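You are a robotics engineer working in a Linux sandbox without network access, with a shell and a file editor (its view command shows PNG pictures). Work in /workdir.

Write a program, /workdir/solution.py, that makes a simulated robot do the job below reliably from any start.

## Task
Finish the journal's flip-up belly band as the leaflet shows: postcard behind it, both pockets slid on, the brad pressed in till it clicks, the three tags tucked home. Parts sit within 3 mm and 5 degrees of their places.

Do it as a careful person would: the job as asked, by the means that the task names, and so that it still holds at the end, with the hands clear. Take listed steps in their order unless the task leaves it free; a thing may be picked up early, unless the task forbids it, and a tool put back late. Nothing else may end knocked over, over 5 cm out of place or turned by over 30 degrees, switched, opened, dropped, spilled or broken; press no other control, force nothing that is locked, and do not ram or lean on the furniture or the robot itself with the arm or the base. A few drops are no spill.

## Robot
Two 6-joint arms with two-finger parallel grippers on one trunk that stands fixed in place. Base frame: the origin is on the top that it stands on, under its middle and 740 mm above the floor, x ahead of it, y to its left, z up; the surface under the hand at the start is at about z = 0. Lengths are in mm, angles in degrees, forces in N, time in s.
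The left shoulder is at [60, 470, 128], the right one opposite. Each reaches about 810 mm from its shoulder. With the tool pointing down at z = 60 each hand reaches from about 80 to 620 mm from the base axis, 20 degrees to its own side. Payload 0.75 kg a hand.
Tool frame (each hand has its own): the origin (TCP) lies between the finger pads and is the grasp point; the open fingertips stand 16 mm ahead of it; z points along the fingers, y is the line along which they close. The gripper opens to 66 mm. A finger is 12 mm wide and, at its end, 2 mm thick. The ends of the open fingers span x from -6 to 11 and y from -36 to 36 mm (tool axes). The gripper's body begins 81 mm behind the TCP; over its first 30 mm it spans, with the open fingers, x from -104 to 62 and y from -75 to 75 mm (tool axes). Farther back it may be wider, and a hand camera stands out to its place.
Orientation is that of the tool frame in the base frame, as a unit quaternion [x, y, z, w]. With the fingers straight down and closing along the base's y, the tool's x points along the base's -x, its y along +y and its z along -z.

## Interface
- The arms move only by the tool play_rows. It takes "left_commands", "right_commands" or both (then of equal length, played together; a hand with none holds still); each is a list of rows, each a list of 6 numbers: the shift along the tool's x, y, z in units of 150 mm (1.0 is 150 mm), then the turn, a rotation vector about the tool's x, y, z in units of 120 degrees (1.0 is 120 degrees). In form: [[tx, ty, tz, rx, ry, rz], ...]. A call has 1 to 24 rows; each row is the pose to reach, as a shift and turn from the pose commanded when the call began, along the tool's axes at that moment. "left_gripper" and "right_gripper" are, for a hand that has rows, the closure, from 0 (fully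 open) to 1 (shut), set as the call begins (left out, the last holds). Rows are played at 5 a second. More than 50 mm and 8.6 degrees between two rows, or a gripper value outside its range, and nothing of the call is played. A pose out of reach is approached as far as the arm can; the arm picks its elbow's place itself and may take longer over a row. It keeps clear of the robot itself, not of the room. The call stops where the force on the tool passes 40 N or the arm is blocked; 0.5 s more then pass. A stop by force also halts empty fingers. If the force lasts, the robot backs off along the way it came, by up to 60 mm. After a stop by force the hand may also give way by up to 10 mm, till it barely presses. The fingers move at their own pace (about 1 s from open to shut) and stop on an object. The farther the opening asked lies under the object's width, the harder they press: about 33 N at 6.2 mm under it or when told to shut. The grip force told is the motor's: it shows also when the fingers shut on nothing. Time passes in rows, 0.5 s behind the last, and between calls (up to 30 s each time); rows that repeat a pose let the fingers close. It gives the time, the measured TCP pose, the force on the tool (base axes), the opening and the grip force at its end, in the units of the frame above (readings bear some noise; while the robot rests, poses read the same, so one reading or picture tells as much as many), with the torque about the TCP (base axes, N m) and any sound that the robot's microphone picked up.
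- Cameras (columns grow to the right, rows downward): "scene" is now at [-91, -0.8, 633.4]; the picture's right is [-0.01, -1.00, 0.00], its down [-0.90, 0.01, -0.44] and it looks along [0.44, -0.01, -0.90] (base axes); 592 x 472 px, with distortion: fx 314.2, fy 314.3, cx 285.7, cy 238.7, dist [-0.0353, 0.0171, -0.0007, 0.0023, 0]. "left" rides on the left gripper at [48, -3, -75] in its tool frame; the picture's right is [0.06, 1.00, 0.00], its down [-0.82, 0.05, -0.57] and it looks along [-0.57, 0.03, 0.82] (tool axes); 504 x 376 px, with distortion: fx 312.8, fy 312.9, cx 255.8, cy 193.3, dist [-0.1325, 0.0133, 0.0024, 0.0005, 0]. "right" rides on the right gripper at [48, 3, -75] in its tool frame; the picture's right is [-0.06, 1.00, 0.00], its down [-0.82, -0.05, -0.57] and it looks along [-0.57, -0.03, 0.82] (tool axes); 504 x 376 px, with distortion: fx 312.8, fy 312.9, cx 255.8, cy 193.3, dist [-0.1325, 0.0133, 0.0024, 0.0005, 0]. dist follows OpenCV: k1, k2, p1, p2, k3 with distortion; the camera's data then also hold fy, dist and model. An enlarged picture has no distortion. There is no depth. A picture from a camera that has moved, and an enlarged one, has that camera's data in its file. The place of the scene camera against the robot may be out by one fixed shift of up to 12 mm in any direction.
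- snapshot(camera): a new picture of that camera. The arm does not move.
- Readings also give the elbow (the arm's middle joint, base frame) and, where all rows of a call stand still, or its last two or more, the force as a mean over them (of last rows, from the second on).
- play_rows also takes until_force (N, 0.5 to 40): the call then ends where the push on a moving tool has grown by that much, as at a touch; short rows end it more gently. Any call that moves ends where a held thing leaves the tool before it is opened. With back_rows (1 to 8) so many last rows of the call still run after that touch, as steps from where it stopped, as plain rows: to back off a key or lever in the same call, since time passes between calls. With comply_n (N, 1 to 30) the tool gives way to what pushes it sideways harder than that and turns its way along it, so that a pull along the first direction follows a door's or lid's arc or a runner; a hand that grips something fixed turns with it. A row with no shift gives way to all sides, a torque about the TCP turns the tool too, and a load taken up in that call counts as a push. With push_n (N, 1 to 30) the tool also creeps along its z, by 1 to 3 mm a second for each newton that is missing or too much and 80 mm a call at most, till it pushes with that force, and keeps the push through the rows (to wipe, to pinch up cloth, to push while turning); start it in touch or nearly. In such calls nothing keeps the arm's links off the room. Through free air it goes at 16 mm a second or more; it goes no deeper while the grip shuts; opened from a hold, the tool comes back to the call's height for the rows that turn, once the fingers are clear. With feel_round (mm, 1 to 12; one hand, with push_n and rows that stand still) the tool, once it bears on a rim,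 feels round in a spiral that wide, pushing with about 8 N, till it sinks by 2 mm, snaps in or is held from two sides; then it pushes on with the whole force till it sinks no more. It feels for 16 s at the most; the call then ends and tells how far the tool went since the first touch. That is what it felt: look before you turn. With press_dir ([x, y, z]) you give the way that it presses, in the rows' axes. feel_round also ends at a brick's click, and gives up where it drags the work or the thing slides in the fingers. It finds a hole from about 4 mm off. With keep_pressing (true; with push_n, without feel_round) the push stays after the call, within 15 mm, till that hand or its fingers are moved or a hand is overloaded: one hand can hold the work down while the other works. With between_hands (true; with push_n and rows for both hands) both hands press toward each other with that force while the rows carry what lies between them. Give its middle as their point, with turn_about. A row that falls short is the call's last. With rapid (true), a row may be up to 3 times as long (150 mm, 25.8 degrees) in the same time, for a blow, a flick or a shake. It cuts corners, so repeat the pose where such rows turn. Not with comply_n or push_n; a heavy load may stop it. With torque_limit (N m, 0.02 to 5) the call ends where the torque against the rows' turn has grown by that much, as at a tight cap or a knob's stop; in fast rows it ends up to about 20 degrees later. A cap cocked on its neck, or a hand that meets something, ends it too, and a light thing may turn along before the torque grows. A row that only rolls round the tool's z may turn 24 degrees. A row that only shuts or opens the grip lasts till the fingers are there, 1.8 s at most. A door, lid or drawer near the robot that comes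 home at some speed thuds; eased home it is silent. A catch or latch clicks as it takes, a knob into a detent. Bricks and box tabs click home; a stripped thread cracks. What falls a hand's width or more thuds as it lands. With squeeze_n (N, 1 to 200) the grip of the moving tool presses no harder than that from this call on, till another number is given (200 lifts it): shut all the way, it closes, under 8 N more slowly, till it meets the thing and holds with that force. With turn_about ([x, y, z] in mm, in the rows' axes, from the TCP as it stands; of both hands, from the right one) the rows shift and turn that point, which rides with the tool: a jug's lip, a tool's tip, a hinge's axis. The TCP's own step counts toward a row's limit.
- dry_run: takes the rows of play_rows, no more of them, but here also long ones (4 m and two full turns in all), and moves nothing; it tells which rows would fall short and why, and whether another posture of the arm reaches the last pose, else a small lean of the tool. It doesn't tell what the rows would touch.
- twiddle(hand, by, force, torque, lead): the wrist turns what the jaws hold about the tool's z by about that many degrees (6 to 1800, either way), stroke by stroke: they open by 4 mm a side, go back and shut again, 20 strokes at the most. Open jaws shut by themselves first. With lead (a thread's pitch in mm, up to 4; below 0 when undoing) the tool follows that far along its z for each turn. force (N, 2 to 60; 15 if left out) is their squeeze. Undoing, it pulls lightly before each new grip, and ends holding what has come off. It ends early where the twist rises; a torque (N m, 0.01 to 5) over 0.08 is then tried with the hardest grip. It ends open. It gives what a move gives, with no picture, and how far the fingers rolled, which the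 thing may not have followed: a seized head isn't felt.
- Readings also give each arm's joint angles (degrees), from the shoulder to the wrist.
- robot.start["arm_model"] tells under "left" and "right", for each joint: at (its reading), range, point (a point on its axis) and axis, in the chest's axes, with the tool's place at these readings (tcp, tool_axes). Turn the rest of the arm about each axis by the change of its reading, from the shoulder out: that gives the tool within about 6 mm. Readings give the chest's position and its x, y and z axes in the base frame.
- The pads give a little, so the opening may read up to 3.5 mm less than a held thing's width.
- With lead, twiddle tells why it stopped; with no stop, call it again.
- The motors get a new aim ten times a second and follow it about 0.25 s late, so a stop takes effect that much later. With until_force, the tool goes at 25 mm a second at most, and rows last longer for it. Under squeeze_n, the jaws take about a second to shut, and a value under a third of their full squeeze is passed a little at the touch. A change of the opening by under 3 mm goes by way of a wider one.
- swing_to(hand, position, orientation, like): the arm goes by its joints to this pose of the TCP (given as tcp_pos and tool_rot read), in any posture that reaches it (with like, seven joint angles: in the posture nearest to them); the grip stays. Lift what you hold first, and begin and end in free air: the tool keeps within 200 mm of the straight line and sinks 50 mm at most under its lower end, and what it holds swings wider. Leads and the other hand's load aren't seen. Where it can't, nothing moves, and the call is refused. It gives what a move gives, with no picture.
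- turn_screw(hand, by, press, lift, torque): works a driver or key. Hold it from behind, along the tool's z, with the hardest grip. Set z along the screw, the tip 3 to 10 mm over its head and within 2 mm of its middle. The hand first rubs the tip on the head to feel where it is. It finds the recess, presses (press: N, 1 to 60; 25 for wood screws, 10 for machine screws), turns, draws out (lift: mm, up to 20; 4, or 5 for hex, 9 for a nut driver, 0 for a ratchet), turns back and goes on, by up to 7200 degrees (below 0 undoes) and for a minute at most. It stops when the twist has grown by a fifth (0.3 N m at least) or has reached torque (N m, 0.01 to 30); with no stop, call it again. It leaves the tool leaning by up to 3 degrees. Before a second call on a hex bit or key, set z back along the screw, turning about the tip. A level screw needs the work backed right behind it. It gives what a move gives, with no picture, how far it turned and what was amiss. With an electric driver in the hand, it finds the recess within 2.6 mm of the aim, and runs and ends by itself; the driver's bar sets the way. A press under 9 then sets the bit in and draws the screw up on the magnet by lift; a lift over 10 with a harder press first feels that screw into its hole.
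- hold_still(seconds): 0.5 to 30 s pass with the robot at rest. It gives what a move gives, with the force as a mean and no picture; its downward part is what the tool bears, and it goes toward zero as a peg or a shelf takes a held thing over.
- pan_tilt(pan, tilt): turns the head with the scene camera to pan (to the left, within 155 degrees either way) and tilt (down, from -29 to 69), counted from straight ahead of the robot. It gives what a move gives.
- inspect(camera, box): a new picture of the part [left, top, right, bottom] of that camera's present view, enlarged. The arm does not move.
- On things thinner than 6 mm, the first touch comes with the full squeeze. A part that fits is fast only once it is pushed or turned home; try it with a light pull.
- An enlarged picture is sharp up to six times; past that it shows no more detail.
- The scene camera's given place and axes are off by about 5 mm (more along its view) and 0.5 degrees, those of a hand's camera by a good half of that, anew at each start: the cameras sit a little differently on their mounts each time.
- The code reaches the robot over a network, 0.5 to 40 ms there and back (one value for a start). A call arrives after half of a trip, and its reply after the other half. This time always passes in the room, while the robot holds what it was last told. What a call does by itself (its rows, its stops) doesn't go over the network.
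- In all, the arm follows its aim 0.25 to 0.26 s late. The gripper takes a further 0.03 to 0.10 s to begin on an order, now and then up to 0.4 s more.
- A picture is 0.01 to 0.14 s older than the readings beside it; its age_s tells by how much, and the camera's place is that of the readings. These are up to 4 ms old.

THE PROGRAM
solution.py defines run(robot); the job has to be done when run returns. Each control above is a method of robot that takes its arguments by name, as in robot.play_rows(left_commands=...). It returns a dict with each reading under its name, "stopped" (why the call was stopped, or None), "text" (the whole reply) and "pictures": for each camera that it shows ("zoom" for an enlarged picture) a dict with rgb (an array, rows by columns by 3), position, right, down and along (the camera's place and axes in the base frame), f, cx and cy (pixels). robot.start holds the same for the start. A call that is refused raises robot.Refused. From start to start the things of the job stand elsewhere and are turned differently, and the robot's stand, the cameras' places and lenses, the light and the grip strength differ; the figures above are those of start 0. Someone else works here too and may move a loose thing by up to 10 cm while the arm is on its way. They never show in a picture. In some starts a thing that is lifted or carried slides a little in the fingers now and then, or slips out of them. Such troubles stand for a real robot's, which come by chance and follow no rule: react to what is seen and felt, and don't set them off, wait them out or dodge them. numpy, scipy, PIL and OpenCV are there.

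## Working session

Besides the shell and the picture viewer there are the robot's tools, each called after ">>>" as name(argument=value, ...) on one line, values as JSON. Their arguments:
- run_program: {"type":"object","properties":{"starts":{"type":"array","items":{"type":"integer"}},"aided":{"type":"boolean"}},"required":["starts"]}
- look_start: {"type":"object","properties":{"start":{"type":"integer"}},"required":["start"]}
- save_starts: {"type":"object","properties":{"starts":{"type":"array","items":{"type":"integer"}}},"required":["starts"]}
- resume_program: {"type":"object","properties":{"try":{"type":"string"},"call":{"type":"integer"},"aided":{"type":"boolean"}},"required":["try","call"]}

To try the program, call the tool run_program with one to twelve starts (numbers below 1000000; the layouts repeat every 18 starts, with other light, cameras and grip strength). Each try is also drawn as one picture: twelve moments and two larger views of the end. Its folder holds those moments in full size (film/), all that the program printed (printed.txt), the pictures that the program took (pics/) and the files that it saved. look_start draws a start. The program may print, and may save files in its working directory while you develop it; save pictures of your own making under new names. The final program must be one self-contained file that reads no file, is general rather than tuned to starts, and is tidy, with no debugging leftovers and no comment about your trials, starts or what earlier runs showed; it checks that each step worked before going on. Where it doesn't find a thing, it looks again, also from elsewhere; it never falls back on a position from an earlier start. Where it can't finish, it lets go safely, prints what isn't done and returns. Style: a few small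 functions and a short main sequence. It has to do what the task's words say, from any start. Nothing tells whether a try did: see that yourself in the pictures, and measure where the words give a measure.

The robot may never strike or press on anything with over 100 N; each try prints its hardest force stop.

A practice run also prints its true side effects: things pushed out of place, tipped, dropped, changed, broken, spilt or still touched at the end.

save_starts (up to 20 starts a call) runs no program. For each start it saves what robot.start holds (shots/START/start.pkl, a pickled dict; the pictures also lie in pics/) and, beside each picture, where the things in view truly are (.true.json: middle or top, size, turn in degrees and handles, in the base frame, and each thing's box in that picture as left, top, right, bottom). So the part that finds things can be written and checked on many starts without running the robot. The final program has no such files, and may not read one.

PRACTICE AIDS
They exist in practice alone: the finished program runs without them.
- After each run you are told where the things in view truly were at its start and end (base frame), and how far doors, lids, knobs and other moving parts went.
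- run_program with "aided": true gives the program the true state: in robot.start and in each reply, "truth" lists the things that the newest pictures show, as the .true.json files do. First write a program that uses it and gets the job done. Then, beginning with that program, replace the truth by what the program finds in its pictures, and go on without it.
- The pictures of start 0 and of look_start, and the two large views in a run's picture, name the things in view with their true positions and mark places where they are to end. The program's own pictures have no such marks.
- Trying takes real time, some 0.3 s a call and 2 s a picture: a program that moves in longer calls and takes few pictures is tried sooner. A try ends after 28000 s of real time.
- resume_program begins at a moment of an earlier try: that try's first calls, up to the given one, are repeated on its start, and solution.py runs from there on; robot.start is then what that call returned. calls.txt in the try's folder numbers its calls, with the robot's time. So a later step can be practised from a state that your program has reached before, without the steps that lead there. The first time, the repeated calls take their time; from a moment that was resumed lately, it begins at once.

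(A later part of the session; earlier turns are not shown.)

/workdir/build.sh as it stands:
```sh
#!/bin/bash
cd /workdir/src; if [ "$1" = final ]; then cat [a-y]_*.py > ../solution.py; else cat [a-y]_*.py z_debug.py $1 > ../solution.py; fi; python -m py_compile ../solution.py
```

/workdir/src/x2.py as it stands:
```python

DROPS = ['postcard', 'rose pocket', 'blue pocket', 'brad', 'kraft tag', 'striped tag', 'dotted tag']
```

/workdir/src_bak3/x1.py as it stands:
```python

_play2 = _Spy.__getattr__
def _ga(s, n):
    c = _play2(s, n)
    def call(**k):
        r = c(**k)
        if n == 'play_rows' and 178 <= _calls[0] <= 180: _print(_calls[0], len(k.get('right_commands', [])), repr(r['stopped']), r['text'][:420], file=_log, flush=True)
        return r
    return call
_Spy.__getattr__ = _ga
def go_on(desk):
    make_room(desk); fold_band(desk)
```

```bash
cd /workdir; cat src/e_task.py
```

```text
# ---------------------------------------------------------------- the job's measures

def on_band(v, lift=0):
    """A pocket's pose on the band, the band being lifted by so many degrees."""
    return at(60, 106, 27.5, roll=-lift) @ at(0, v - 106, -2.9)


# The parts in the leaflet's order: what each goes on or into, and its place there.
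# The journal's frame has x across the pages and y up them; a pocket's has x towards its mouth.
PAGE, MOUTH, TUCKED = 22, -140.5, at(14, 0, 5.8)
HOMES = {
    'postcard': ('journal', at(60, 5, PAGE)),
    'rose pocket': ('journal', on_band(50)),
    'blue pocket': ('journal', on_band(-40)),
    'brad': ('journal', at(60, -94, 32.3)),
    'kraft tag': ('rose pocket', TUCKED),
    'striped tag': ('blue pocket', TUCKED),
    'dotted tag': ('green pocket', TUCKED),
    'green pocket': ('journal', GREEN_POCKET),
}
ON_BAND = ('rose pocket', 'blue pocket')
LEAFLET = np.c_[box(400, 900, -90, 900), [PAGE] * 4]  # the part of the table that it may stand on or hide
ROUGHLY, LEVEL = spread(4, 4, 1, 2), spread(2, 0.4, 0.3, 1.5)
PARKED = {'left': at(190, 400, 250, yaw=-30), 'right': at(190, -430, 250, yaw=30)}


class Desk:
    """The robot and what it knows of the things."""

    def __init__(self, robot):
        self.robot, self.scene = robot, Camera(robot, 'scene')
        self.sounds = []                            # those of the brad's catch, as it takes or lets go
        self.left, self.right = Arm(robot, 'left', self.sounds), Arm(robot, 'right', self.sounds)
        self.outlook = None                         # the scene camera's place
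        self.where = {}                             # poses as last seen
        self.laid = {'green pocket': GREEN_POCKET}  # poses of started parts, on what they go on or into
        self.hold = None                            # the part that is in a hand
        self.folded = False

    def has_clicked(self):
        return bool(self.sounds) and self.sounds[-1] != 'pop'

    def follow_journal(self):
        for name, (base, _) in [('green pocket', HOMES['green pocket']), *HOMES.items()]:
            if name in self.laid:
                self.where[name] = self.where[base] @ self.laid[name]

    def seat(self, name):
        """The pose to steer a part by. A pocket slides along the band, so its tag must lead it back to its place."""
        base = HOMES[name][0]
        astray = (inv(self.where[base]) @ self.where['journal'] @ HOMES[base][1])[1, 3] if base in ON_BAND else 0
        return self.where[base] @ at(0, np.clip(1.5 * astray, -5, 5))

    def covers(self, name, T):
        """What may hide some of the postcard or of a tag that lies at T."""
        base, place = HOMES.get(name, (None, None))
        if not name.endswith(('card', 'tag')) or base not in ('journal', *self.laid):
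            return []
        off = inv(self.where[base] @ place) @ T
        x, y, z = off[:3, 3]
        if abs(x) > (80 if name == 'postcard' else 46) or abs(y) > 15 or z > 12 or abs(yaw_of(off)) > 25:
            return []
        if name != 'postcard':
            return [apply(self.where[base], LID)]
        above = [body(SHAPES[other], self.where[other]) for other in self.laid if other not in (name, 'green pocket')]
        return above + [body(BAND, self.where['journal'])] if self.folded else []


# ---------------------------------------------------------------- finding things

def look_for(desk, name, camera, place, doubt=spread(5, 0.5, 0.3, 3)):
    """Seek a thing about its last place, then on its own side, then all over the table; None if it isn't there."""
    shape, height, best = SHAPES[name], 15 if name in HOMES else 0, (None, 0.55)
    areas = [(at(270, 70 if name == 'journal' else -200, height), 170, 180), (at(270, -20, height), 380, 180)]
    if name in desk.where:
        areas.insert(0, (at(*desk.where[name][:2, 3], height, yaw_of(desk.where[name])), 110, 24))
    for middle, reach, turn in areas:
        wide = camera.picture(place, middle[:3, 3], reach * 0.8 + norm(shape[:, :2], axis=1).max())
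        T, _ = search(wide, shape, middle, reach, turn)
        close = camera.picture(place, body(shape, T), 30).without(*desk.covers(name, T))
        found = locate(close, shape, T) if name in HOMES else refit(close, shape, T, doubt, 9)
        best = max(best, found, key=lambda x: x[1])
        if best[1] > 0.68:
            break
    return best[0]


def survey(desk, name):
    """Find a thing with the scene camera or, failing that, with a hand's camera from high up."""
    T = look_for(desk, name, desk.scene, desk.outlook)
    for arm in (desk.right, desk.left):
        if T is None:
            arm.hop(at(250, -300 * arm.sign, 200, 80 * arm.sign))
            T = look_for(desk, name, arm.camera, arm.hand @ arm.eye, ROUGHLY)
            park(arm)
    if T is None:
        raise Trouble(f'the {name} is not to be seen')
    desk.where[name] = T
    return T


def observe(desk, arm, name, hiding=(), doubt=spread(2, 2, 1, 2), near=None, shape=None):
    """Measure a thing with a hand's camera, looking round about if it is not quite where it was."""
    doubt = spread(4, 0.3, 2, 2) if name == 'brad' else doubt  # it is too small to tell its distance well
    shape, T, reach = SHAPES[name] if shape is None else shape, desk.where[name], 1.5 * doubt[0, 0] ** 0.5
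    hiding = [*hiding, *desk.covers(name, T)]
    picture = arm.picture(body(shape, T) if near is None else near, 4 * reach).without(*hiding)
    found, support = refit(picture, shape, T, doubt, reach, enough=0.78 if name == 'journal' else 0.6)
    is_loose = name not in ('journal', 'brad', *desk.laid)
    if support < (0.68 if is_loose else 0.5):
        picture = arm.picture(body(shape, T), 50).without(*hiding)
        T = spot(picture, BRASS, T, 25) if shape is brad else search(picture, shape, T, 50, 12)[0]
        T, better = locate(picture, shape, T) if is_loose else refit(picture, shape, T, 4 * doubt, 6)
        found, support = (T, better) if better > max(0.6, support + 0.08) else (found, support)
    if support < 0.4:
        raise Trouble(f'the {name} is not where it was')
    desk.where[name] = found
    return found


def is_clear(hand):
    """Whether the gripper's body is above all that lies on the table and, at its far end, short of the wall."""
    corners = apply(hand, GRIPPER)
    return corners[:, 2].min() > 36 and corners[:, 0].max() < max(hand[0, 3] + 5, 500)


def fit_brad(views):
    """The brad's pose, however it lies, and its support, from pictures and the spot where it shows in each."""
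    best = None, 0
    for tilt, yaw in [(0, 0), (180, 0)] + [(tilt, yaw) for tilt in (90, 135) for yaw in range(0, 360, 45)]:
        pictures, middles = [], []
        for picture, middle in views:
            T, _ = fit([picture], brad, at(*middle, yaw, tilt), spread(8, 8, 8, 8), 6)
            middles.append(T[:3, 3])
            pictures.append(copy.copy(picture))
            pictures[-1].camera = pose(-T[:3, 3]) @ picture.camera
        turned, support = fit(pictures, brad, at(yaw=yaw, pitch=tilt), spread(2, 2, 15, 15), 2)
        best = max(best, (pose(np.mean(middles, axis=0)) @ turned, support + 0.08 * (tilt == 0)), key=lambda x: x[1])
    return best


def study_brad(desk, T, buttons):
    """Fit the brad to two low views of a spot, from the hand on that side."""
    arm, other = (desk.right, desk.left) if T[1, 3] < 70 else (desk.left, desk.right)
    park(other)
    hands = [at(*T[:2, 3], 55, arm.bearing(T) + turn) @ at(-35, pitch=lean)
             for lean in (-35, -50) for turn in range(-60, 61, 15)]
    hands, views = [hand for hand in hands if is_clear(hand) and arm.reaches(hand)], []
    for side in (min, max) if hands else ():
        with contextlib.suppress(Trouble):
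            arm.hop(side(hands, key=lambda hand: round(yaw_of(hand))))
        T = spot(arm.picture(T[:3, 3], 45).without(*buttons), BRASS, T, 22)
        views.append((arm.picture(T[:3, 3], 22).without(*buttons), T[:3, 3]))
    return fit_brad(views) if views else (None, 0)


def find_brad(desk):
    """Study the most brass-coloured spots in turn, other than the buttons and the leaflet's pictures."""
    for name in ('board', 'dotted tag'):
        survey(desk, name)
    buttons = [body(SHAPES[name][-20:], T) for name, T in desk.where.items() if name.endswith(('card', 'tag'))]
    table = at(300, -50, 20)
    picture = desk.scene.picture(desk.outlook, table[:3, 3], 330).without(*buttons, LEAFLET)
    for _ in range(5):
        T = spot(picture, BRASS, table, 370)
        found, support = study_brad(desk, T, buttons)
        if support > 0.7:
            return found
        picture = picture.without(apply(T, rings((14, 0))))
    raise Trouble('the brad is not to be seen')


def free_stand(desk):
    """The postcard's stand, at the board's near end."""
    board = at(*desk.where['board'][:2, 3], 15, yaw_of(desk.where['board']))
    return min((board @ at(yaw=yaw) @ at(-30, -82) for yaw in (0, 180)), key=lambda T: T[0, 3])


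def band_is_down(desk):
    J = desk.where['journal']
    picture = desk.scene.picture(desk.outlook, body(BAND, J), 15)
    desk.folded = bool(fit([picture], BAND, J, spread(1.5, 0.3, 0.1, 0.7), 3)[1] > 0.5)
    return desk.folded


# ---------------------------------------------------------------- getting ready

def calibrate_eye(arm):
    """Find where the camera sits on the hand, from the open fingertips."""
    tips, hand = fingertips(33), arm.hand
    pictures = [arm.camera.picture(hand @ arm.eye, apply(hand, (0, y, 3)), 16) for y in (-33, 33)]
    T = hand
    for reach in (6, 1.5):
        T, support = fit(pictures, tips, T, spread(3, 3, 0.01, 0.01), reach)
    if support < 0.5:
        raise Trouble(f'the {arm.side} camera does not show the fingertips')
    arm.eye = inv(T) @ hand @ arm.eye


def sight_journal(desk, arm):
    """The hand's true pose, from a view of the whole journal; the hand may lean some degrees off."""
    J, hand, shape = desk.where['journal'], arm.hand, SHAPES['journal']
    picture, best = arm.picture(body(shape, J), 60), (0, None)
    for lean in [(0, 0)] + [(4 * np.cos(a), 4 * np.sin(a)) for a in np.arange(6) * np.pi / 3]:
        guess = moved(hand, np.radians([0, 0, 0, *lean, 0]))
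        picture.camera = guess @ arm.eye
        T, _ = search(picture, shape, J, 45, 8)
        T, _ = fit([picture], shape, T, spread(8, 10, 4, 3), 12)
        T, support = fit([picture], shape, T, spread(3, 5, 2, 2), 2)
        best = max(best, (support, J @ inv(T) @ guess), key=lambda x: x[0])
        if support > 0.75:
            break
    return best[1] if best[0] > 0.6 and norm(twist(hand, best[1])[:3]) < 35 else None


def calibrate(desk, arm):
    """Find the errors of an arm's joint readings, from views of the journal."""
    sights, J = [], desk.where['journal']
    arm.offset, arm.shift = np.zeros(6), np.zeros(3)
    for u, v, z, yaw, pitch in [(60, -70, 150, 45, 0), (90, -30, 110, 90, -15), (60, -100, 90, 0, 0)]:
        goal = J @ at(arm.sign * u, v, z, 90 + arm.sign * yaw, pitch)
        if arm.angles(goal) is None or goal[0, 3] < 100:
            continue
        arm.move(goal)
        arm.glide(goal, within=2, patience=3)
        if not sights:
            calibrate_eye(arm)
        true = sight_journal(desk, arm)
        if true is None:
            continue
        sights.append((arm.q, true))

        def misses(x):
            off = [twist(pose(x[6:]) @ arm.chain(q + x[:6])[0] @ TIP, T) for q, T in sights]
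            return np.r_[(off / np.repeat([0.6, 0.003], 3)).ravel(),
                         x / np.r_[np.radians([0.7, 0.6, 0.7, 2.3, 2, 2.6]), 8, 8, 3]]
        x = least_squares(misses, np.zeros(9), loss='soft_l1').x
        arm.offset, arm.shift = x[:6], x[6:]
    park(arm)
    if norm((survey(desk, 'journal') - J)[:2, 3]) > 4:
        raise Trouble('the journal has been moved')
    if not sights:
        raise Trouble(f'the {arm.side} camera does not show the journal')


def park(arm):
    if norm(twist(arm.hand, PARKED[arm.side])[:3]) > 40:
        if arm.hand[2, 3] < 70:
            arm.move(raised(arm.hand, 75 - arm.hand[2, 3]))
        arm.move(PARKED[arm.side])


def get_ready(desk):
    """Take both hands out of the way and level the scene camera on the journal."""
    for arm in (desk.left, desk.right):
        if norm(twist(arm.hand, PARKED[arm.side])[:3]) > 40:
            arm.move(at(-90) @ arm.hand)
            park(arm)
    desk.robot.pan_tilt(pan=0, tilt=58)
    desk.outlook = camera_place(desk.robot.snapshot(camera='scene')['pictures']['scene'])
    J = look_for(desk, 'journal', desk.scene, desk.outlook, spread(5, 15, 1, 3))
    if J is None:
        raise Trouble('the journal is not to be seen')
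    desk.where['journal'] = at(*J[:2, 3], 0, yaw_of(J))
    desk.outlook = desk.where['journal'] @ inv(J) @ desk.outlook
    desk.follow_journal()
    for name in set(SHAPES) - {'journal', 'green pocket', 'brad'}:
        T = look_for(desk, name, desk.scene, desk.outlook)
        if T is not None:
            desk.where[name] = T


def make_room(desk):
    """Ease the journal over if the right hand cannot reach across it, or get between it and the trunk."""
    for _ in range(4):
        J = survey(desk, 'journal')
        too_far, too_near = apply(J, (60, -100, 0))[1] - 75, 90 - apply(J, (60, -150, 0))[0]
        if too_far <= 0 and too_near <= 0:
            return
        heading, way = (0, too_far + 20) if too_far > 0 else (90, too_near + 10)
        start = J @ at(yaw=heading) @ at(-138, 0, 14)
        desk.left.hop(start, 100)
        desk.left.move(start @ at(13 + way), stride=4)
        desk.left.move(desk.left.hand @ at(-10))
        park(desk.left)
    raise Trouble('the journal is out of reach')


# ---------------------------------------------------------------- holding a part

class Hold:
    """A part in a hand; grasp is the pose on it that the hand was meant to take."""

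    def __init__(self, desk, arm, name, grasp):
        self.desk, self.arm, self.name, self.origin = desk, arm, name, desk.where[name]
        x, _, z = (inv(arm.hand) @ self.origin @ grasp)[:3, 3]
        self.inhand = at(x, 0, z) @ inv(grasp)

    @property
    def pose(self):
        return self.arm.hand @ self.inhand

    def hand_for(self, goal):
        return goal @ inv(self.inhand)

    def body(self):
        return body(SHAPES[self.name], self.pose)

    def check(self):
        """Measure how the part sits in the fingers."""
        if self.arm.opening < 1 or self.arm.grasp < 4:
            raise Trouble(f'the {self.name} is not in the fingers')
        picture = self.arm.picture(self.body(), 8).without(*self.desk.covers(self.name, self.pose))
        T, support = refit(picture, SHAPES[self.name], self.pose, spread(1.5, 1.5, 2, 2), 3, enough=0.6)
        if support < 0.4:
            raise Trouble(f'the {self.name} sits badly in the fingers')
        self.inhand = inv(self.arm.hand) @ T

    def sight(self, **view):
        """Measure the part in the fingers, then what it goes on or into; returns the pose of that."""
        self.check()
        base, hiding = HOMES[self.name][0], self.body()
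        if base != 'journal':
            P = self.desk.where[base]
            view = dict(doubt=LEVEL, near=apply(P, LID * (1.5, 1.5, 1)))
            hiding = apply(P, np.maximum(apply(inv(P), hiding), (22, -np.inf, -np.inf)))
        return observe(self.desk, self.arm, base, [hiding], **view)

    def lift(self):
        """Take the part up; a tag that may be caught in its pocket is drawn out first."""
        if self.name.endswith('tag') and self.desk.covers(self.name, self.pose):
            P = self.desk.where[HOMES[self.name][0]]
            self.arm.move(pose(P[:3, 0] * (64 - (inv(P) @ self.pose)[0, 3])) @ self.arm.hand, stride=5)
        self.arm.lean(raised(self.arm.hand, 12), stride=4.1)
        self.arm.move(raised(self.arm.hand, 12))
        self.check()

    def carry(self, goal):
        """Carry the part just over what lies on its way, so that it would neither fall nor roll far."""
        points, hand = body(SHAPES[self.name], goal), self.hand_for(goal)
        others = np.vstack([body(SHAPES[name], T) for name, T in self.desk.where.items() if name != self.name])
        gaps = norm(others[:, None, :2] - np.linspace(self.pose[:2, 3], goal[:2, 3], 40), axis=2).min(1)
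        top = others[gaps < norm(points - goal[:3, 3], axis=1).max() + 10, 2].max(initial=31)
        self.arm.hop(hand, hand[2, 3] + top + 9 - points[:, 2].min(), 8 if self.name == 'brad' else 18)

    def release(self):
        self.desk.where[self.name], self.desk.hold = self.pose, None
        self.arm.grip(min(self.arm.opening + 14, 66))
        self.arm.move(raised(self.arm.hand, 25), stride=6)
        self.arm.grip(66)

    def set_down(self, goal):
        self.carry(raised(goal, 10))
        self.check()
        self.arm.glide(self.hand_for(raised(goal, 4)), within=1)
        self.arm.lean(self.hand_for(raised(goal, 0.5)))
        self.release()


def opening_for(name):
    return 66 if name in ON_BAND else 28


def has_room(desk, name, hand):
    """Whether the fingers, open for a part, keep off the table and the other things."""
    profile = (6.5, 0, 0), (6.5, 4, 0), (10, 8, 10), (13, 13, 20)
    tips = apply(hand, mirrored([(side * x, opening_for(name) / 2 + y, z) for x, y, z in profile for side in (-1, 1)]))
    if tips[:, 2].min() < 0:
        return False
    for other in set(desk.where) - {name, 'brad', 'green pocket'}:
        shape, points = SHAPES[other], apply(inv(desk.where[other]), tips)
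        inside = (abs(points[:, :2]) < shape[:, :2].max(0)).all(1)
        if (inside & (points[:, 2] < np.median(shape[:, 2]) - 2.5)).any():
            return False
    return True


def look_at(desk, arm, name, grasp):
    """Hold the open hand over a part and measure it."""
    arm.hop(desk.where[name] @ grasp @ at(z=50))
    return observe(desk, arm, name, doubt=ROUGHLY)


def take(desk, arm, name, grasp):
    """Close the hand on a part that it has looked at."""
    arm.move(desk.where[name] @ grasp @ at(z=18))
    goal = observe(desk, arm, name) @ grasp
    arm.grip(opening_for(name))
    arm.glide(goal @ at(z=10), within=1.2)
    arm.glide(goal @ at(z=3), within=0.8)
    arm.lean(goal, patience=2)
    if (inv(goal) @ arm.hand)[2, 3] > 3:
        raise Trouble(f'the fingers do not get down to the {name}')
    desk.hold = Hold(desk, arm, name, grasp)
    arm.grip(0, 200 if name == 'brad' else 12 if name in ON_BAND else 15)
    return desk.hold
```

```bash
cd /workdir; cat src/f_steps.py
```

```text
# ---------------------------------------------------------------- the band

def fold_band(desk):
    """Tip the band over from behind with the shut fingers; from lower down if it has fallen back."""
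    arm = desk.right
    for first in (120, 172, None):
        J = survey(desk, 'journal')
        if band_is_down(desk):
            return
        if first is None:
            raise Trouble('the band has not folded down')
        points = [apply(J @ at(52, 106, 27.5, roll=-angle), (0, -110, 0)) for angle in range(first, 45, -12)]
        arcs = [[at(*point, heading, -55) for point in points] for heading in (90, 80, 70)]
        arc = next((arc for arc in arcs if arm.reaches(*arc)), arcs[0])
        aside = pose(J[:3, 0] * 70) @ arc[0]
        arm.grip(0)
        arm.hop(aside, 150)
        for goal in arc:
            arm.move(goal, stride=8)
        arm.move(pose(J[:3, 0] * 70 + (0, 0, 20)) @ arm.hand)
        arm.grip(66)
        park(arm)


# ---------------------------------------------------------------- the postcard, the pockets and the tags

def grip_for(desk, name):
    """The arm for a part, and its hand's pose on it, leaning as little as the reach allows (None if too far)."""
    arm, (base, place) = desk.left if name == 'dotted tag' else desk.right, HOMES[name]
    grasp = {'postcard': at(-42, 0, 5.5, 180), 'pocket': at(0, 0, 1.8, 90),
             'tag': at(28, 0, 5.5, 90 * arm.sign)}[name.split()[-1]]
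    for lean in (-15, -22, -30) if name == 'postcard' else (0, -10, -20, -30):
        if arm.reaches(*(raised(T @ grasp @ at(pitch=lean), 25) for T in (desk.where[name], desk.where[base] @ place))):
            return arm, grasp @ at(pitch=lean)
    return arm, None


def bring_over(desk, name):
    """Move a pocket or a tag that is out of reach or hemmed in to the postcard's empty stand."""
    survey(desk, 'board')
    goal = free_stand(desk) @ (at(-22, -10, yaw=135) if name == 'dotted tag' else at())
    if name.endswith('tag'):
        grasps = [at(28, 0, 5.5, yaw) for yaw in (-90, 90, 180, 0, 135, -135, 45, -45)]
    else:
        grasps = [at(x, 0, 6, yaw) for x in (-4, 8, -18) for yaw in (180, 0)] + [at(0, y, 3, 90) for y in (-17, 17)]
    for arm, lean, grasp in itertools.product((desk.right, desk.left), (0, -20), grasps):
        grasp = grasp @ at(pitch=lean)
        hands = [raised(T @ grasp, 25) for T in (desk.where[name], goal)]
        if arm.reaches(*hands) and tilt_of(hands[0]) < 35 and has_room(desk, name, desk.where[name] @ grasp):
            look_at(desk, arm, name, grasp)
            hold = take(desk, arm, name, grasp)
            hold.lift()
            hold.set_down(goal)
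            return park(arm)


def lay_postcard(hold):
    """Lay the postcard on the page; if the band is down already, beside it, to go under it."""
    place = HOMES['postcard'][1] @ at(-72 * hold.desk.folded)
    hold.carry(raised(hold.desk.where['journal'] @ place, 20))
    hold.arm.glide(hold.hand_for(raised(hold.sight() @ place, 4)), within=1)


def thread_pocket(hold):
    """Hold a pocket's channel before the band's tip and feel it on, from a little high to a little low."""
    desk, arm = hold.desk, hold.arm
    hold.carry(raised(desk.where['journal'] @ on_band(MOUTH - 10), 14))
    for _ in range(3):
        arm.glide(hold.hand_for(raised(hold.sight() @ on_band(MOUTH - 8), 1.5)), within=1)
        corner = apply(desk.where['journal'] @ at(z=PAGE), box(0, 120, -120, -30) @ np.eye(2, 3))
        J = hold.sight(near=corner, shape=np.vstack([SHAPES['journal'], BAND]))
        arm.glide(hold.hand_for(raised(J @ on_band(MOUTH - 2), 1.2)), within=0.7)
        for height in np.linspace(1.2, -1.8, 7):
            arm.lean(hold.hand_for(raised(J @ on_band(MOUTH + 5), height)), stride=20)
            if (inv(J) @ hold.pose)[1, 3] > MOUTH + 3:
                break
        if (inv(hold.sight()) @ hold.pose)[1, 3] > MOUTH + 2:
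            return arm.lean(hold.hand_for(J @ on_band(MOUTH + 20, 0.3)))
    raise Trouble(f'the {hold.name} does not go onto the band')


def start_tag(hold):
    """Rest a tag's nose on its pocket's lip and push it into the slot."""
    def nose_at(P, x, height):
        return hold.hand_for(P @ at(x, 0, 5.8 + height, pitch=-1.5) @ at(38))
    arm = hold.arm
    hold.carry(nose_at(hold.desk.where[HOMES[hold.name][0]], 27, 16) @ hold.inhand)
    for press in (1, 2, 0):
        arm.glide(nose_at(hold.sight(), 26, 5), within=1)
        P = hold.sight()
        arm.glide(nose_at(P, 24.5, 2.5), within=0.7)
        for x in (24, 20, 16, 12):
            arm.lean(nose_at(P, x, -press))
        P = hold.sight()
        if apply(inv(P) @ hold.pose, (-38, 0, 0))[0] < 16:
            return
        arm.lean(nose_at(P, 25, 1))
    raise Trouble(f'the {hold.name} does not go into its pocket')


def is_started(name, T, slack):
    """Whether a part with this pose, on what it goes on or into, only has to slide to its place."""
    off = inv(HOMES[name][1]) @ T
    x, y, z = off[:3, 3]
    inside = {'postcard': -75 < x < 12 and abs(y) < 12, 'pocket': abs(x) < 4 and T[1, 3] > MOUTH + 6,
              'tag': -6 < x < 40 and abs(y) < 5}[name.split()[-1]]
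    return inside and abs(z) < slack and abs(yaw_of(off)) < 15 and tilt_of(off) < 6


def slide_home(hold):
    """Slide a started part to its place in stages, measuring it after each."""
    desk, name, (base, place) = hold.desk, hold.name, HOMES[hold.name]
    desk.laid[name] = inv(desk.where[base]) @ hold.pose
    for stage in range(9):
        B = hold.sight()
        desk.laid[name] = inv(desk.where[base]) @ hold.pose
        if abs((inv(place) @ desk.laid[name])[0, 3]) < 8:
            B = desk.seat(name)
        x, y, z = apply(inv(B @ place), hold.pose[:3, 3])
        if norm((x, y, z / 2.5)) < 0.7 + 0.1 * stage:
            break
        if name.endswith('pocket'):
            short = min(y + 40, 0)
            goal = on_band(place[1, 3] + short, 2 if short < 0 else 0.3)
        else:
            short = np.sign(x) * max(abs(x) - 20, 0)
            goal = place @ at(short, 0, 0.4)
        if abs(short) > 0:
            hold.arm.move(hold.hand_for(B @ goal), stride=5)
        else:
            hold.arm.glide(hold.hand_for(B @ goal), within=0.6, patience=4, learn=0.15)
            if norm((x, y, z / 2.5)) < 1.2 + 0.2 * stage:
                break
    desk.laid[name] = inv(desk.where[base]) @ hold.pose
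    hold.release()


def look_home(desk, arm, name, grasp):
    """Hold the open hand over a part's place and measure what it goes on or into."""
    base, place = HOMES[name]
    arm.hop(desk.where[base] @ place @ grasp @ at(z=50))
    J = observe(desk, arm, 'journal', doubt=ROUGHLY)
    desk.follow_journal()
    if base in ON_BAND:
        desk.laid[base] = inv(J) @ observe(desk, arm, base, doubt=LEVEL)


def place_part(desk, name):
    """Get a flat part to its place from wherever it is now, till a look from above finds it there."""
    kind, (base, place) = name.split()[-1], HOMES[name]
    if name not in desk.laid:
        T = survey(desk, name)
        grasp = grip_for(desk, name)[1]
        if name == 'postcard':
            band_is_down(desk)
        elif not desk.covers(name, T) and (grasp is None or not has_room(desk, name, T @ grasp)):
            bring_over(desk, name)
    for tolerance in (1.5, 1.7, 2, 2.4, 2.8):
        arm, grasp = grip_for(desk, name)
        if grasp is None:
            raise Trouble(f'the {name} is out of reach')
        if kind == 'tag' or norm((desk.where[name] - desk.where['journal'])[:2, 3]) < 170:
            look_home(desk, arm, name, grasp)
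        slack = 2.2 if desk.laid.pop(name, None) is None else 3.3
        T = look_at(desk, arm, name, grasp)
        if name == 'dotted tag' and desk.covers(name, T):
            observe(desk, arm, base, doubt=spread(2, 2, 1, 1.5), near=apply(desk.where[base], LID * (1.5, 1.5, 1)))
        if is_started(name, inv(desk.where[base]) @ T, slack):
            desk.laid[name], off = inv(desk.where[base]) @ T, inv(desk.seat(name) @ place) @ T
            if norm(off[:2, 3]) < tolerance and abs(yaw_of(off)) < 1.5 * tolerance:
                return
        hold = take(desk, arm, name, grasp)
        if name not in desk.laid:
            hold.lift()
            {'postcard': lay_postcard, 'pocket': thread_pocket, 'tag': start_tag}[kind](hold)
        slide_home(hold)
    raise Trouble(f'the {name} does not stay in its place')


# ---------------------------------------------------------------- the brad

def ways_to_take(desk, T):
    """Each way to take the brad at T: the arm, the brad's pose spun to suit, and the hand's pose on it.
    The fingers close across its head or, if it lies on its side, also from end to end."""
    headward = yaw_of(T @ at(pitch=-90))
    headings = (45, 0, 90, -45, 135, -90) if abs(T[2, 2]) > 0.9 else (headward, headward + 180)
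    ways = []
    for lean, heading in itertools.product((-20, 0, 20, -35, 32, -45, -50), headings):
        B = spun(T, heading)
        slant = np.radians(lean) - np.arctan2(*(at(yaw=-heading) @ B)[[0, 2], 2])
        ways.append((B, at(-2 * np.sin(slant), 0, 0.3 + 2 * np.sin(slant) ** 2, pitch=np.degrees(slant))))
    for lean, yaw in itertools.product((0, -20, 20, -35), (90, -90)) if abs(T[2, 2]) < 0.2 else ():
        ways.append((spun(T, headward), at(2, 0, -3.5, pitch=-90) @ at(yaw=yaw, pitch=lean)))
    ways = [(arm, B, grasp) for arm in (desk.right, desk.left) for B, grasp in ways
            if is_clear(B @ grasp) and arm.reaches(B @ grasp, B @ grasp @ at(z=50))]
    return [(arm, B, grasp) for arm, B, grasp in ways if has_room(desk, 'brad', B @ grasp)] or ways


def plan_for_brad(desk, T):
    """A way to take the brad, and its goal: the band's hole if the hand can right it in one go,
    or else the postcard's stand, where it is to lie as near to its side as the hand can turn it."""
    ways, hole = ways_to_take(desk, T), desk.where['journal'] @ HOMES['brad'][1]
    choices = [[hole @ at(yaw=yaw) for yaw in (135, 45, 90, 180, 0)]]
    for tilt in (90, 100, 135, 180):
        rest = raised(free_stand(desk), -body(brad, at(pitch=tilt))[:, 2].min())
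        choices.append([rest @ at(yaw=yaw, pitch=tilt) @ at(yaw=spin) for yaw in (45, -90, 90, 0) for spin in (0, 180)])
    for goals in choices:
        for (arm, B, grasp), goal in itertools.product(ways, goals):
            if is_clear(goal @ grasp) and arm.reaches(goal @ grasp, raised(goal @ grasp, 30)):
                return arm, B, grasp, goal
    raise Trouble('the brad is out of reach')


def pick_up_brad(desk):
    """Take the brad so that it can go into the band's hole; returns the hold and its pose there."""
    for _ in range(4):
        T = find_brad(desk) if desk.laid.pop('brad', None) is None else desk.where['brad']
        arm, desk.where['brad'], grasp, goal = plan_for_brad(desk, T)
        park(desk.left if arm is desk.right else desk.right)
        look_at(desk, arm, 'brad', grasp)
        hold = take(desk, arm, 'brad', grasp)
        hold.lift()
        if tilt_of(goal) < 45:
            return hold, goal
        hold.set_down(goal)
        park(arm)
    raise Trouble('the brad cannot be turned upright')


def press_brad(desk):
    """Take the brad by its head, find the band's hole with its pin and press till it clicks."""
    if 'brad' in desk.laid and desk.has_clicked():
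        return
    hold, goal = pick_up_brad(desk)
    arm, place = hold.arm, inv(desk.where['journal']) @ goal
    hold.carry(raised(goal, 22))
    desk.sounds.clear()
    for x, y in (0, 0), (1.5, 0), (-1.5, 0), (0, 1.5), (0, -1.5), (3, 0), (-3, 0):
        arm.glide(hold.hand_for(hold.sight() @ place @ at(x, y, 15)), within=1)
        hole = hold.sight() @ place @ at(x, y)
        arm.glide(hold.hand_for(raised(hole, 12)))
        for height in range(9, -8, -2):
            arm.lean(hold.hand_for(raised(hole, height)), stride=20)
            if desk.has_clicked():
                desk.laid['brad'] = place
                hold.release()
                if desk.has_clicked():
                    return
                raise Trouble('the brad has popped out again')
            if (hold.pose - hole)[2, 3] > max(height + 4.5, 6):
                break
    raise Trouble('the brad does not click in')


# ---------------------------------------------------------------- the whole job

def clear_hands(desk):
    """Leave a started part where it is and put any other back, then open and park both hands."""
    hold = desk.hold
    if hold is not None:
        try:
            hold.check()
            if hold.name not in desk.laid:
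                hold.arm.move(raised(hold.arm.hand, 15))
                hold.set_down(hold.origin)
        except Trouble:
            desk.laid.pop(hold.name, None)
    if desk.hold is not None:
        hold.release()
    for arm in (desk.left, desk.right):
        if arm.opening < 60:
            arm.grip(66)
        park(arm)


def attempt(desk, step, *arguments):
    """Do a step; if it goes wrong, clear the hands and do it again from what is to be seen then."""
    for _ in range(6):
        try:
            step(desk, *arguments)
            clear_hands(desk)
            return True
        except Trouble as trouble:
            print(trouble)
            with contextlib.suppress(Trouble):
                clear_hands(desk)
    return False


def finish(desk, name):
    make_room(desk)
    desk.follow_journal()
    if name == 'band':
        fold_band(desk)
    elif name == 'brad':
        press_brad(desk)
    else:
        place_part(desk, name)


# The leaflet's order. A part that comes up again is looked at, and set right if later work has shifted it.
STEPS = ['postcard', 'band', 'rose pocket', 'blue pocket', 'postcard', 'rose pocket', 'brad',
         'kraft tag', 'striped tag', 'dotted tag', 'postcard', 'kraft tag', 'striped tag', 'brad']


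def run(robot):
    desk, done = Desk(robot), {}
    if attempt(desk, get_ready) and all(attempt(desk, calibrate, arm) for arm in (desk.left, desk.right)):
        for name in STEPS:
            is_new = name not in done
            done[name] = attempt(desk, finish, name)
            if is_new and not done[name]:
                break
    missing = [name for name in dict.fromkeys(STEPS) if not done.get(name)]
    print('Not done: ' + ', '.join(missing) if missing else 'The belly band is finished.')
```

```bash
cd /workdir; cat src/z_debug.py; cat x2.py; cat lg.sh st.sh resume.sh dev/sub.py dev/show.py
```

```text
# ======== debug layer (development only)
import pickle, time as _time, sys as _sys
np.set_printoptions(precision=2, suppress=True, linewidth=200)
_log = open('log.txt', 'w'); _n = [0]; _calls = [0]; _t0 = _time.time(); _truth = {}
def desc(T): return np.r_[T[:3, 3], Rotation.from_matrix(T[:3, :3]).as_euler('ZYX', degrees=True)]
def log(*a): print(f'[{_calls[0]} {_time.time() - _t0:.0f}s]', *a, file=_log, flush=True)
_print = print
def print(*a, **k):
    _print(*[str(x)[:70] if isinstance(x, Exception) else x for x in a], **k)
    if 'file' not in k: log('PRINT', *a)
_pinit = Picture.__init__
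def _pi(self, data, camera):
    _pinit(self, data, camera); _n[0] += 1; self.n = _n[0]; self.rgb = data['rgb']
Picture.__init__ = _pi
_fit = fit; _fits = []
def fit(pictures, shape, T, doubt, reach):
    out = _fit(pictures, shape, T, doubt, reach)
    f = _sys._getframe(1); loc = f.f_code.co_name == 'locate'
    if loc and (reach > 3 or out[1] <= f.f_locals['best'][1] + 0.04): return out
    f = f.f_back if f.f_code.co_name in ('refit', 'locate') else f; name = f.f_locals.get('name') or getattr(f.f_locals.get('self'), 'name', '')
    d = twist(T, out[0]); k = len(_fits)
    if f.f_code.co_name == 'fit_brad':
        if reach > 3: return out
        if out[1] <= max(f.f_locals['best'][1], 0.55): _print(f"   hyp {f.f_locals['tilt']} {f.f_locals['yaw']} {out[1]:.2f} tilt {tilt_of(out[0]):.0f}", file=_steplog); return out
    log(f'fit{k} pic{pictures[0].n} {f.f_code.co_name} {name} sup {out[1]:.2f} at', desc(out[0]).round(1), 'd', np.r_[d[:3], np.degrees(d[3:])].round(1))
    _fits.append(0)
    pickle.dump(dict(pics=[dict(rgb=p.rgb, f=p.f, cx=p.centre[0], cy=p.centre[1], camera=p.camera, mask=np.packbits(np.isnan(p.log[..., 0]))) for p in pictures], shape='brad' if shape is brad else shape, T0=T, T=out[0], sup=out[1], doubt=doubt, reach=reach, name=name, by=f.f_code.co_name), open(f'fit{k}.pkl', 'wb'))
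    return out
_steplog = open('steps.txt', 'w')
_play = Arm.play
def _pl(self, commands, **o):
    before = self.hand; r = _play(self, commands, **o); f = _sys._getframe(1); q = f.f_locals.get('q') if f.f_code.co_name == 'step' else None
    line = f"{_calls[0]} {self.side[0]} {f.f_back.f_code.co_name}/{f.f_code.co_name} at {desc(self.hand).round(1)} w {self.opening:.1f} g {self.grasp:.0f} F {np.round(r[self.side + '_ft_force'], 1)}"
    if q is not None:
        e = twist(pose(self.shift) @ self.chain(q + self.offset)[0] @ TIP, self.hand)
        line += f" err {e[:3].round(1)} dq {np.degrees(self.q - q).round(2)} bias {np.degrees(self.bias).round(2)}"
    _print(line, file=_steplog, flush=True); return r
Arm.play = _pl
def shot(arm, points, margin, name):
    p = arm.camera.picture(arm.hand @ arm.eye, points, margin)
    pickle.dump(dict(rgb=p.rgb, f=p.f, cx=p.centre[0], cy=p.centre[1], camera=p.camera), open(name + '.pkl', 'wb')); cv2.imwrite(name + '.png', p.rgb[..., ::-1])
class _Spy:
    def __init__(s, robot): s._r = robot; s.start = robot.start; s.Refused = robot.Refused
    def __getattr__(s, n):
        def call(**k):
            r = getattr(s._r, n)(**k); _calls[0] += 1
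            head = r['text'].split('time:')[0].strip() if n == 'play_rows' else ''
            known = ('time', 'left', 'right', 'chest', 'head', 'stopped', 'text', 'truth', 'pictures')
            extra = {a: b for a, b in r.items() if not a.startswith(known)} if n == 'play_rows' else {}
            if head or extra: log('NOTE', head[:300], extra)
            for t in r.get('truth', []):
                v = (t['centre'], t.get('yaw'), t.get('tilt'), t.get('now'), t.get('foot_top_z'))
                if _truth.get(t['name']) != v and n != 'play_rows':
                    if t['name'] in _truth: log('   true', t['name'], *[x for x in v if x is not None])
                    _truth[t['name']] = v
            return r
        return call
_CL = ('Desk', 'Arm', 'Camera', 'Hold')
def _plain(o, memo):
    if isinstance(o, _Spy): return ('#robot',)
    if type(o).__name__ in _CL:
        if id(o) in memo: return ('#ref', id(o))
        memo.add(id(o)); d = dict(o.__dict__)
        if 'lens' in d: d['lens'] = {k: (v.shape if k == 'rgb' else v) for k, v in d['lens'].items()}
        return ('#obj', type(o).__name__, id(o), {k: _plain(v, memo) for k, v in d.items()})
    return o
def _built(o, robot, memo):
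    if isinstance(o, tuple) and o and isinstance(o[0], str) and o[0].startswith('#'):
        if o[0] == '#robot': return robot
        if o[0] == '#ref': return memo[o[1]]
        x = memo[o[2]] = object.__new__(globals()[o[1]])
        for k, v in o[3].items(): setattr(x, k, _built(v, robot, memo))
        if hasattr(x, 'lens'): x.lens['rgb'] = np.zeros(x.lens['rgb'], np.uint8)
        return x
    return o
def checkpoint(desk, label):
    pickle.dump((_calls[0], _plain(desk, set())), open(f'state_{label}.pkl', 'wb')); log('CHECKPOINT', label)
_attempt = attempt
def attempt(desk, step, *a):
    ok = _attempt(desk, step, *a); label = a[0].split()[0] if a and isinstance(a[0], str) else a[0].side if a else step.__name__
    while label in _labels: label += '2'
    _labels.add(label); checkpoint(desk, label); return ok
_labels = set()
_fb = fit_brad
def fit_brad(views):
    T, s = _fb(views); log(f'BRAD {len(views)} sup {s:.2f}', views[-1][1].round() if T is None else (T[:3, 3].round(1), round(tilt_of(T)), round(yaw_of(T @ at(pitch=-90))))); return T, s
_pfb = plan_for_brad
def plan_for_brad(desk, T):
    r = _pfb(desk, T); log('PLAN', r[0].side, 'take', desc(r[1] @ r[2]).round(), 'put', desc(r[3] @ r[2]).round(), 'tilt', round(tilt_of(r[3]))); return r
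_sight = Hold.sight
def _si(self, *a, **k):
    J = _sight(self, *a, **k); log('  rel', self.name, desc(inv(J @ HOMES[self.name][1]) @ self.pose).round(1), _sys._getframe(1).f_code.co_name); return J
Hold.sight = _si
_isst = is_started
def is_started(name, T, slack):
    r = _isst(name, T, slack); d = desc(inv(HOMES[name][1]) @ T)
    if r or norm(d[:2]) < 40: log('LOOK' if r else 'NOTSTARTED', name, d.round(1))
    return r
_carry = Hold.carry; DROPS = []
def _ca(self, goal):
    if self.name in DROPS and tilt_of(goal) < 45 and norm((goal - self.pose)[:2, 3]) > 60:
        DROPS.remove(self.name); arm = self.arm
        def hop(g, height=75, stride=22):
            del arm.hop
            height = max(height, g[2, 3]); arm.move(raised(arm.hand, max(0, height - arm.hand[2, 3])))
            path = arm.path(raised(g, height - g[2, 3]), stride, 5); c = [arm.lead(q, b) for b, q in zip(path, path[1:])]
            k = np.random.default_rng(int(abs(arm.hand[0, 3]) * 1000)).uniform(0.05, 0.9); i = max(1, int(k * len(c)))
            arm.play(c[:i]); arm.play(c[i:i + 3], **{arm.side + '_gripper': 0})
            raise Trouble(f'DROP {self.name} at {k:.2f}')
        arm.hop = hop
    _carry(self, goal)
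Hold.carry = _ca
def rest(desk, *names):
    for n in names: attempt(desk, finish, n)
_run = run
def run(robot):
    if '_STATE' in globals():
        import base64
        _calls[0], st = pickle.loads(base64.b64decode(_STATE))
        desk = _built(st, _Spy(robot), {})
        desk.left.sounds = desk.right.sounds = desk.__dict__.setdefault('sounds', [])
        try: go_on(desk)
        except Trouble as e: print('TROUBLE', e)
    else:
        log('TRUTH0', {a['name']: (a['centre'], a.get('yaw', 0)) for a in robot.start.get('truth', [])})
        try: _run(_Spy(robot))
        except Trouble as e: print('TROUBLE', e)
    log('end'); verdict(robot)
GOALS = {'fern postcard': (60, 5, 27, 0), 'rose pocket': (60, 50, 29, 0), 'blue pocket': (60, -40, 29, 0), 'brass brad': (60, -94, 29, None),
         'kraft button tag': (74, 50, 35, 0), 'striped button tag': (74, -40, 35, 0), 'dotted button tag': (-85.3, -60, 27, 180)}
def verdict(robot):
    if 'truth' not in robot.start: return
    t = {x['name']: x for x in robot.snapshot(camera='scene')['truth']}
    if 'open journal' not in t: return
    J = at(*t['open journal']['centre'][:2], 0, t['open journal']['yaw']); out = []
    for n, g in GOALS.items():
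        if n not in t: out.append(n.split()[0] + ' unseen'); continue
        e = apply(inv(J), t[n]['centre']) - g[:3]; y = 0 if g[3] is None else (t[n]['yaw'] - yaw_of(J) - g[3] + 90) % 180 - 90
        out.append(f"{n.split()[0]} -" if norm(e) > 30 else f"{n.split()[0]} {e[0]:.1f},{e[1]:.1f},{e[2]:.0f},{y:.0f}" + (' BAD' if norm(e) > 2.9 or abs(y) > 4 else ''))
    print('END', '; '.join(out), f'calls {_calls[0]}')
#!/bin/bash
# lg.sh RUN [from-call] [to-call] [pattern] : compact log
awk -v n=${2:-0} -v m=${3:-99999} '{c=substr($1,2)+0} c>=n && c<=m' $(ls -d /workdir/runs/$1* | head -1)/log.txt | grep -E "${4:-.}" | sed 's/  */ /g; s/\[ /[/g; s/ pic[0-9]*//; s/ [0-9]*s\]/]/; s/\. / /g; s/\.\]/]/g; s/ button tag//' | cut -c1-130
#!/bin/bash
# st.sh RUN from to : steps
awk -v a=$2 -v b=$3 '$1>=a && $1<=b' $(ls -d /workdir/runs/$1* | head -1)/steps.txt | sed 's/  */ /g; s/\[ /[/g; s/glide\/step/./; s/dq.*//' | cut -c1-150
#!/bin/bash
# resume.sh RUN LABEL extra.py : solution.py that goes on (go_on(desk) in extra.py) from that checkpoint
cd /workdir; ./build.sh $3
python - "$1" "$2" <<'PY'
import sys,glob,base64,pickle
f=glob.glob(f'/workdir/runs/{sys.argv[1]}*/state_{sys.argv[2]}.pkl')[0]; b=open(f,'rb').read()
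open('/workdir/solution.py','a').write(f"\n_STATE = {base64.b64encode(b)!r}\n"); print(f.split('/')[3], 'call', pickle.loads(b)[0])
PY
def sub(f,*pairs):
    f='/workdir/src/'+f; s=open(f).read()
    for a,b in pairs:
        assert a in s,(f,a); s=s.replace(a,b)
    open(f,'w').write(s)
def between(f,a,b,new):
    f='/workdir/src/'+f; s=open(f).read(); i=s.index(a); j=s.index(b,i) if b else len(s); open(f,'w').write(s[:i]+new+s[j:])
# show.py run scale cols fit numbers...
exec(open('/workdir/dev/t.py').read())
def loadfit(run,k):
    d=pickle.load(open(glob.glob(f'/workdir/runs/{run}*')[0]+f'/fit{k}.pkl','rb')); ps=[]
    for x in d['pics']:
        p=Picture(x,x['camera']); p.rgb=x['rgb']; m=np.unpackbits(x['mask'])[:p.log.size//3].reshape(p.log.shape[:2])>0; p.log[m]=np.nan; p.m=m; ps.append(p)
    if isinstance(d['shape'],str): d['shape']=brad
    return d,ps
if __name__=='__main__':
    ims=[]; sc=float(sys.argv[2])
    for k in sys.argv[4:]:
        d,ps=loadfit(sys.argv[1],k.rstrip('n'))
        for p in ps:
            p.rgb=p.rgb.copy(); p.rgb[p.m,2]=np.minimum(p.rgb[p.m,2].astype(int)+40,255)
            im=draw(p,[] if k[-1]=='n' else [(d['shape'],d['T'])],sc); cv2.putText(im,f"{k} {d['name']} {d['sup']:.2f}",(3,14),0,.5,(0,255,255),1); ims.append(im)
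    sheet(ims,int(sys.argv[3]))cat: x2.py: No such file or directory
```

```bash
cd /workdir; cat src/x1.py src/x2.py src/x3.py; tail -3 solution.py; ./build.sh x3.py; tail -3 solution.py
```

```text
def go_on(desk):
    survey(desk, 'board'); rest(desk, 'brad')

DROPS = ['postcard', 'rose pocket', 'blue pocket', 'brad', 'kraft tag', 'striped tag', 'dotted tag']

DROPS = ['brad'] * 3; STEPS = ['postcard', 'band', 'brad']
    print('END', '; '.join(out), f'calls {_calls[0]}')

DROPS = ['brad'] * 3; STEPS = ['postcard', 'band', 'brad']
    print('END', '; '.join(out), f'calls {_calls[0]}')

DROPS = ['brad'] * 3; STEPS = ['postcard', 'band', 'brad']
```

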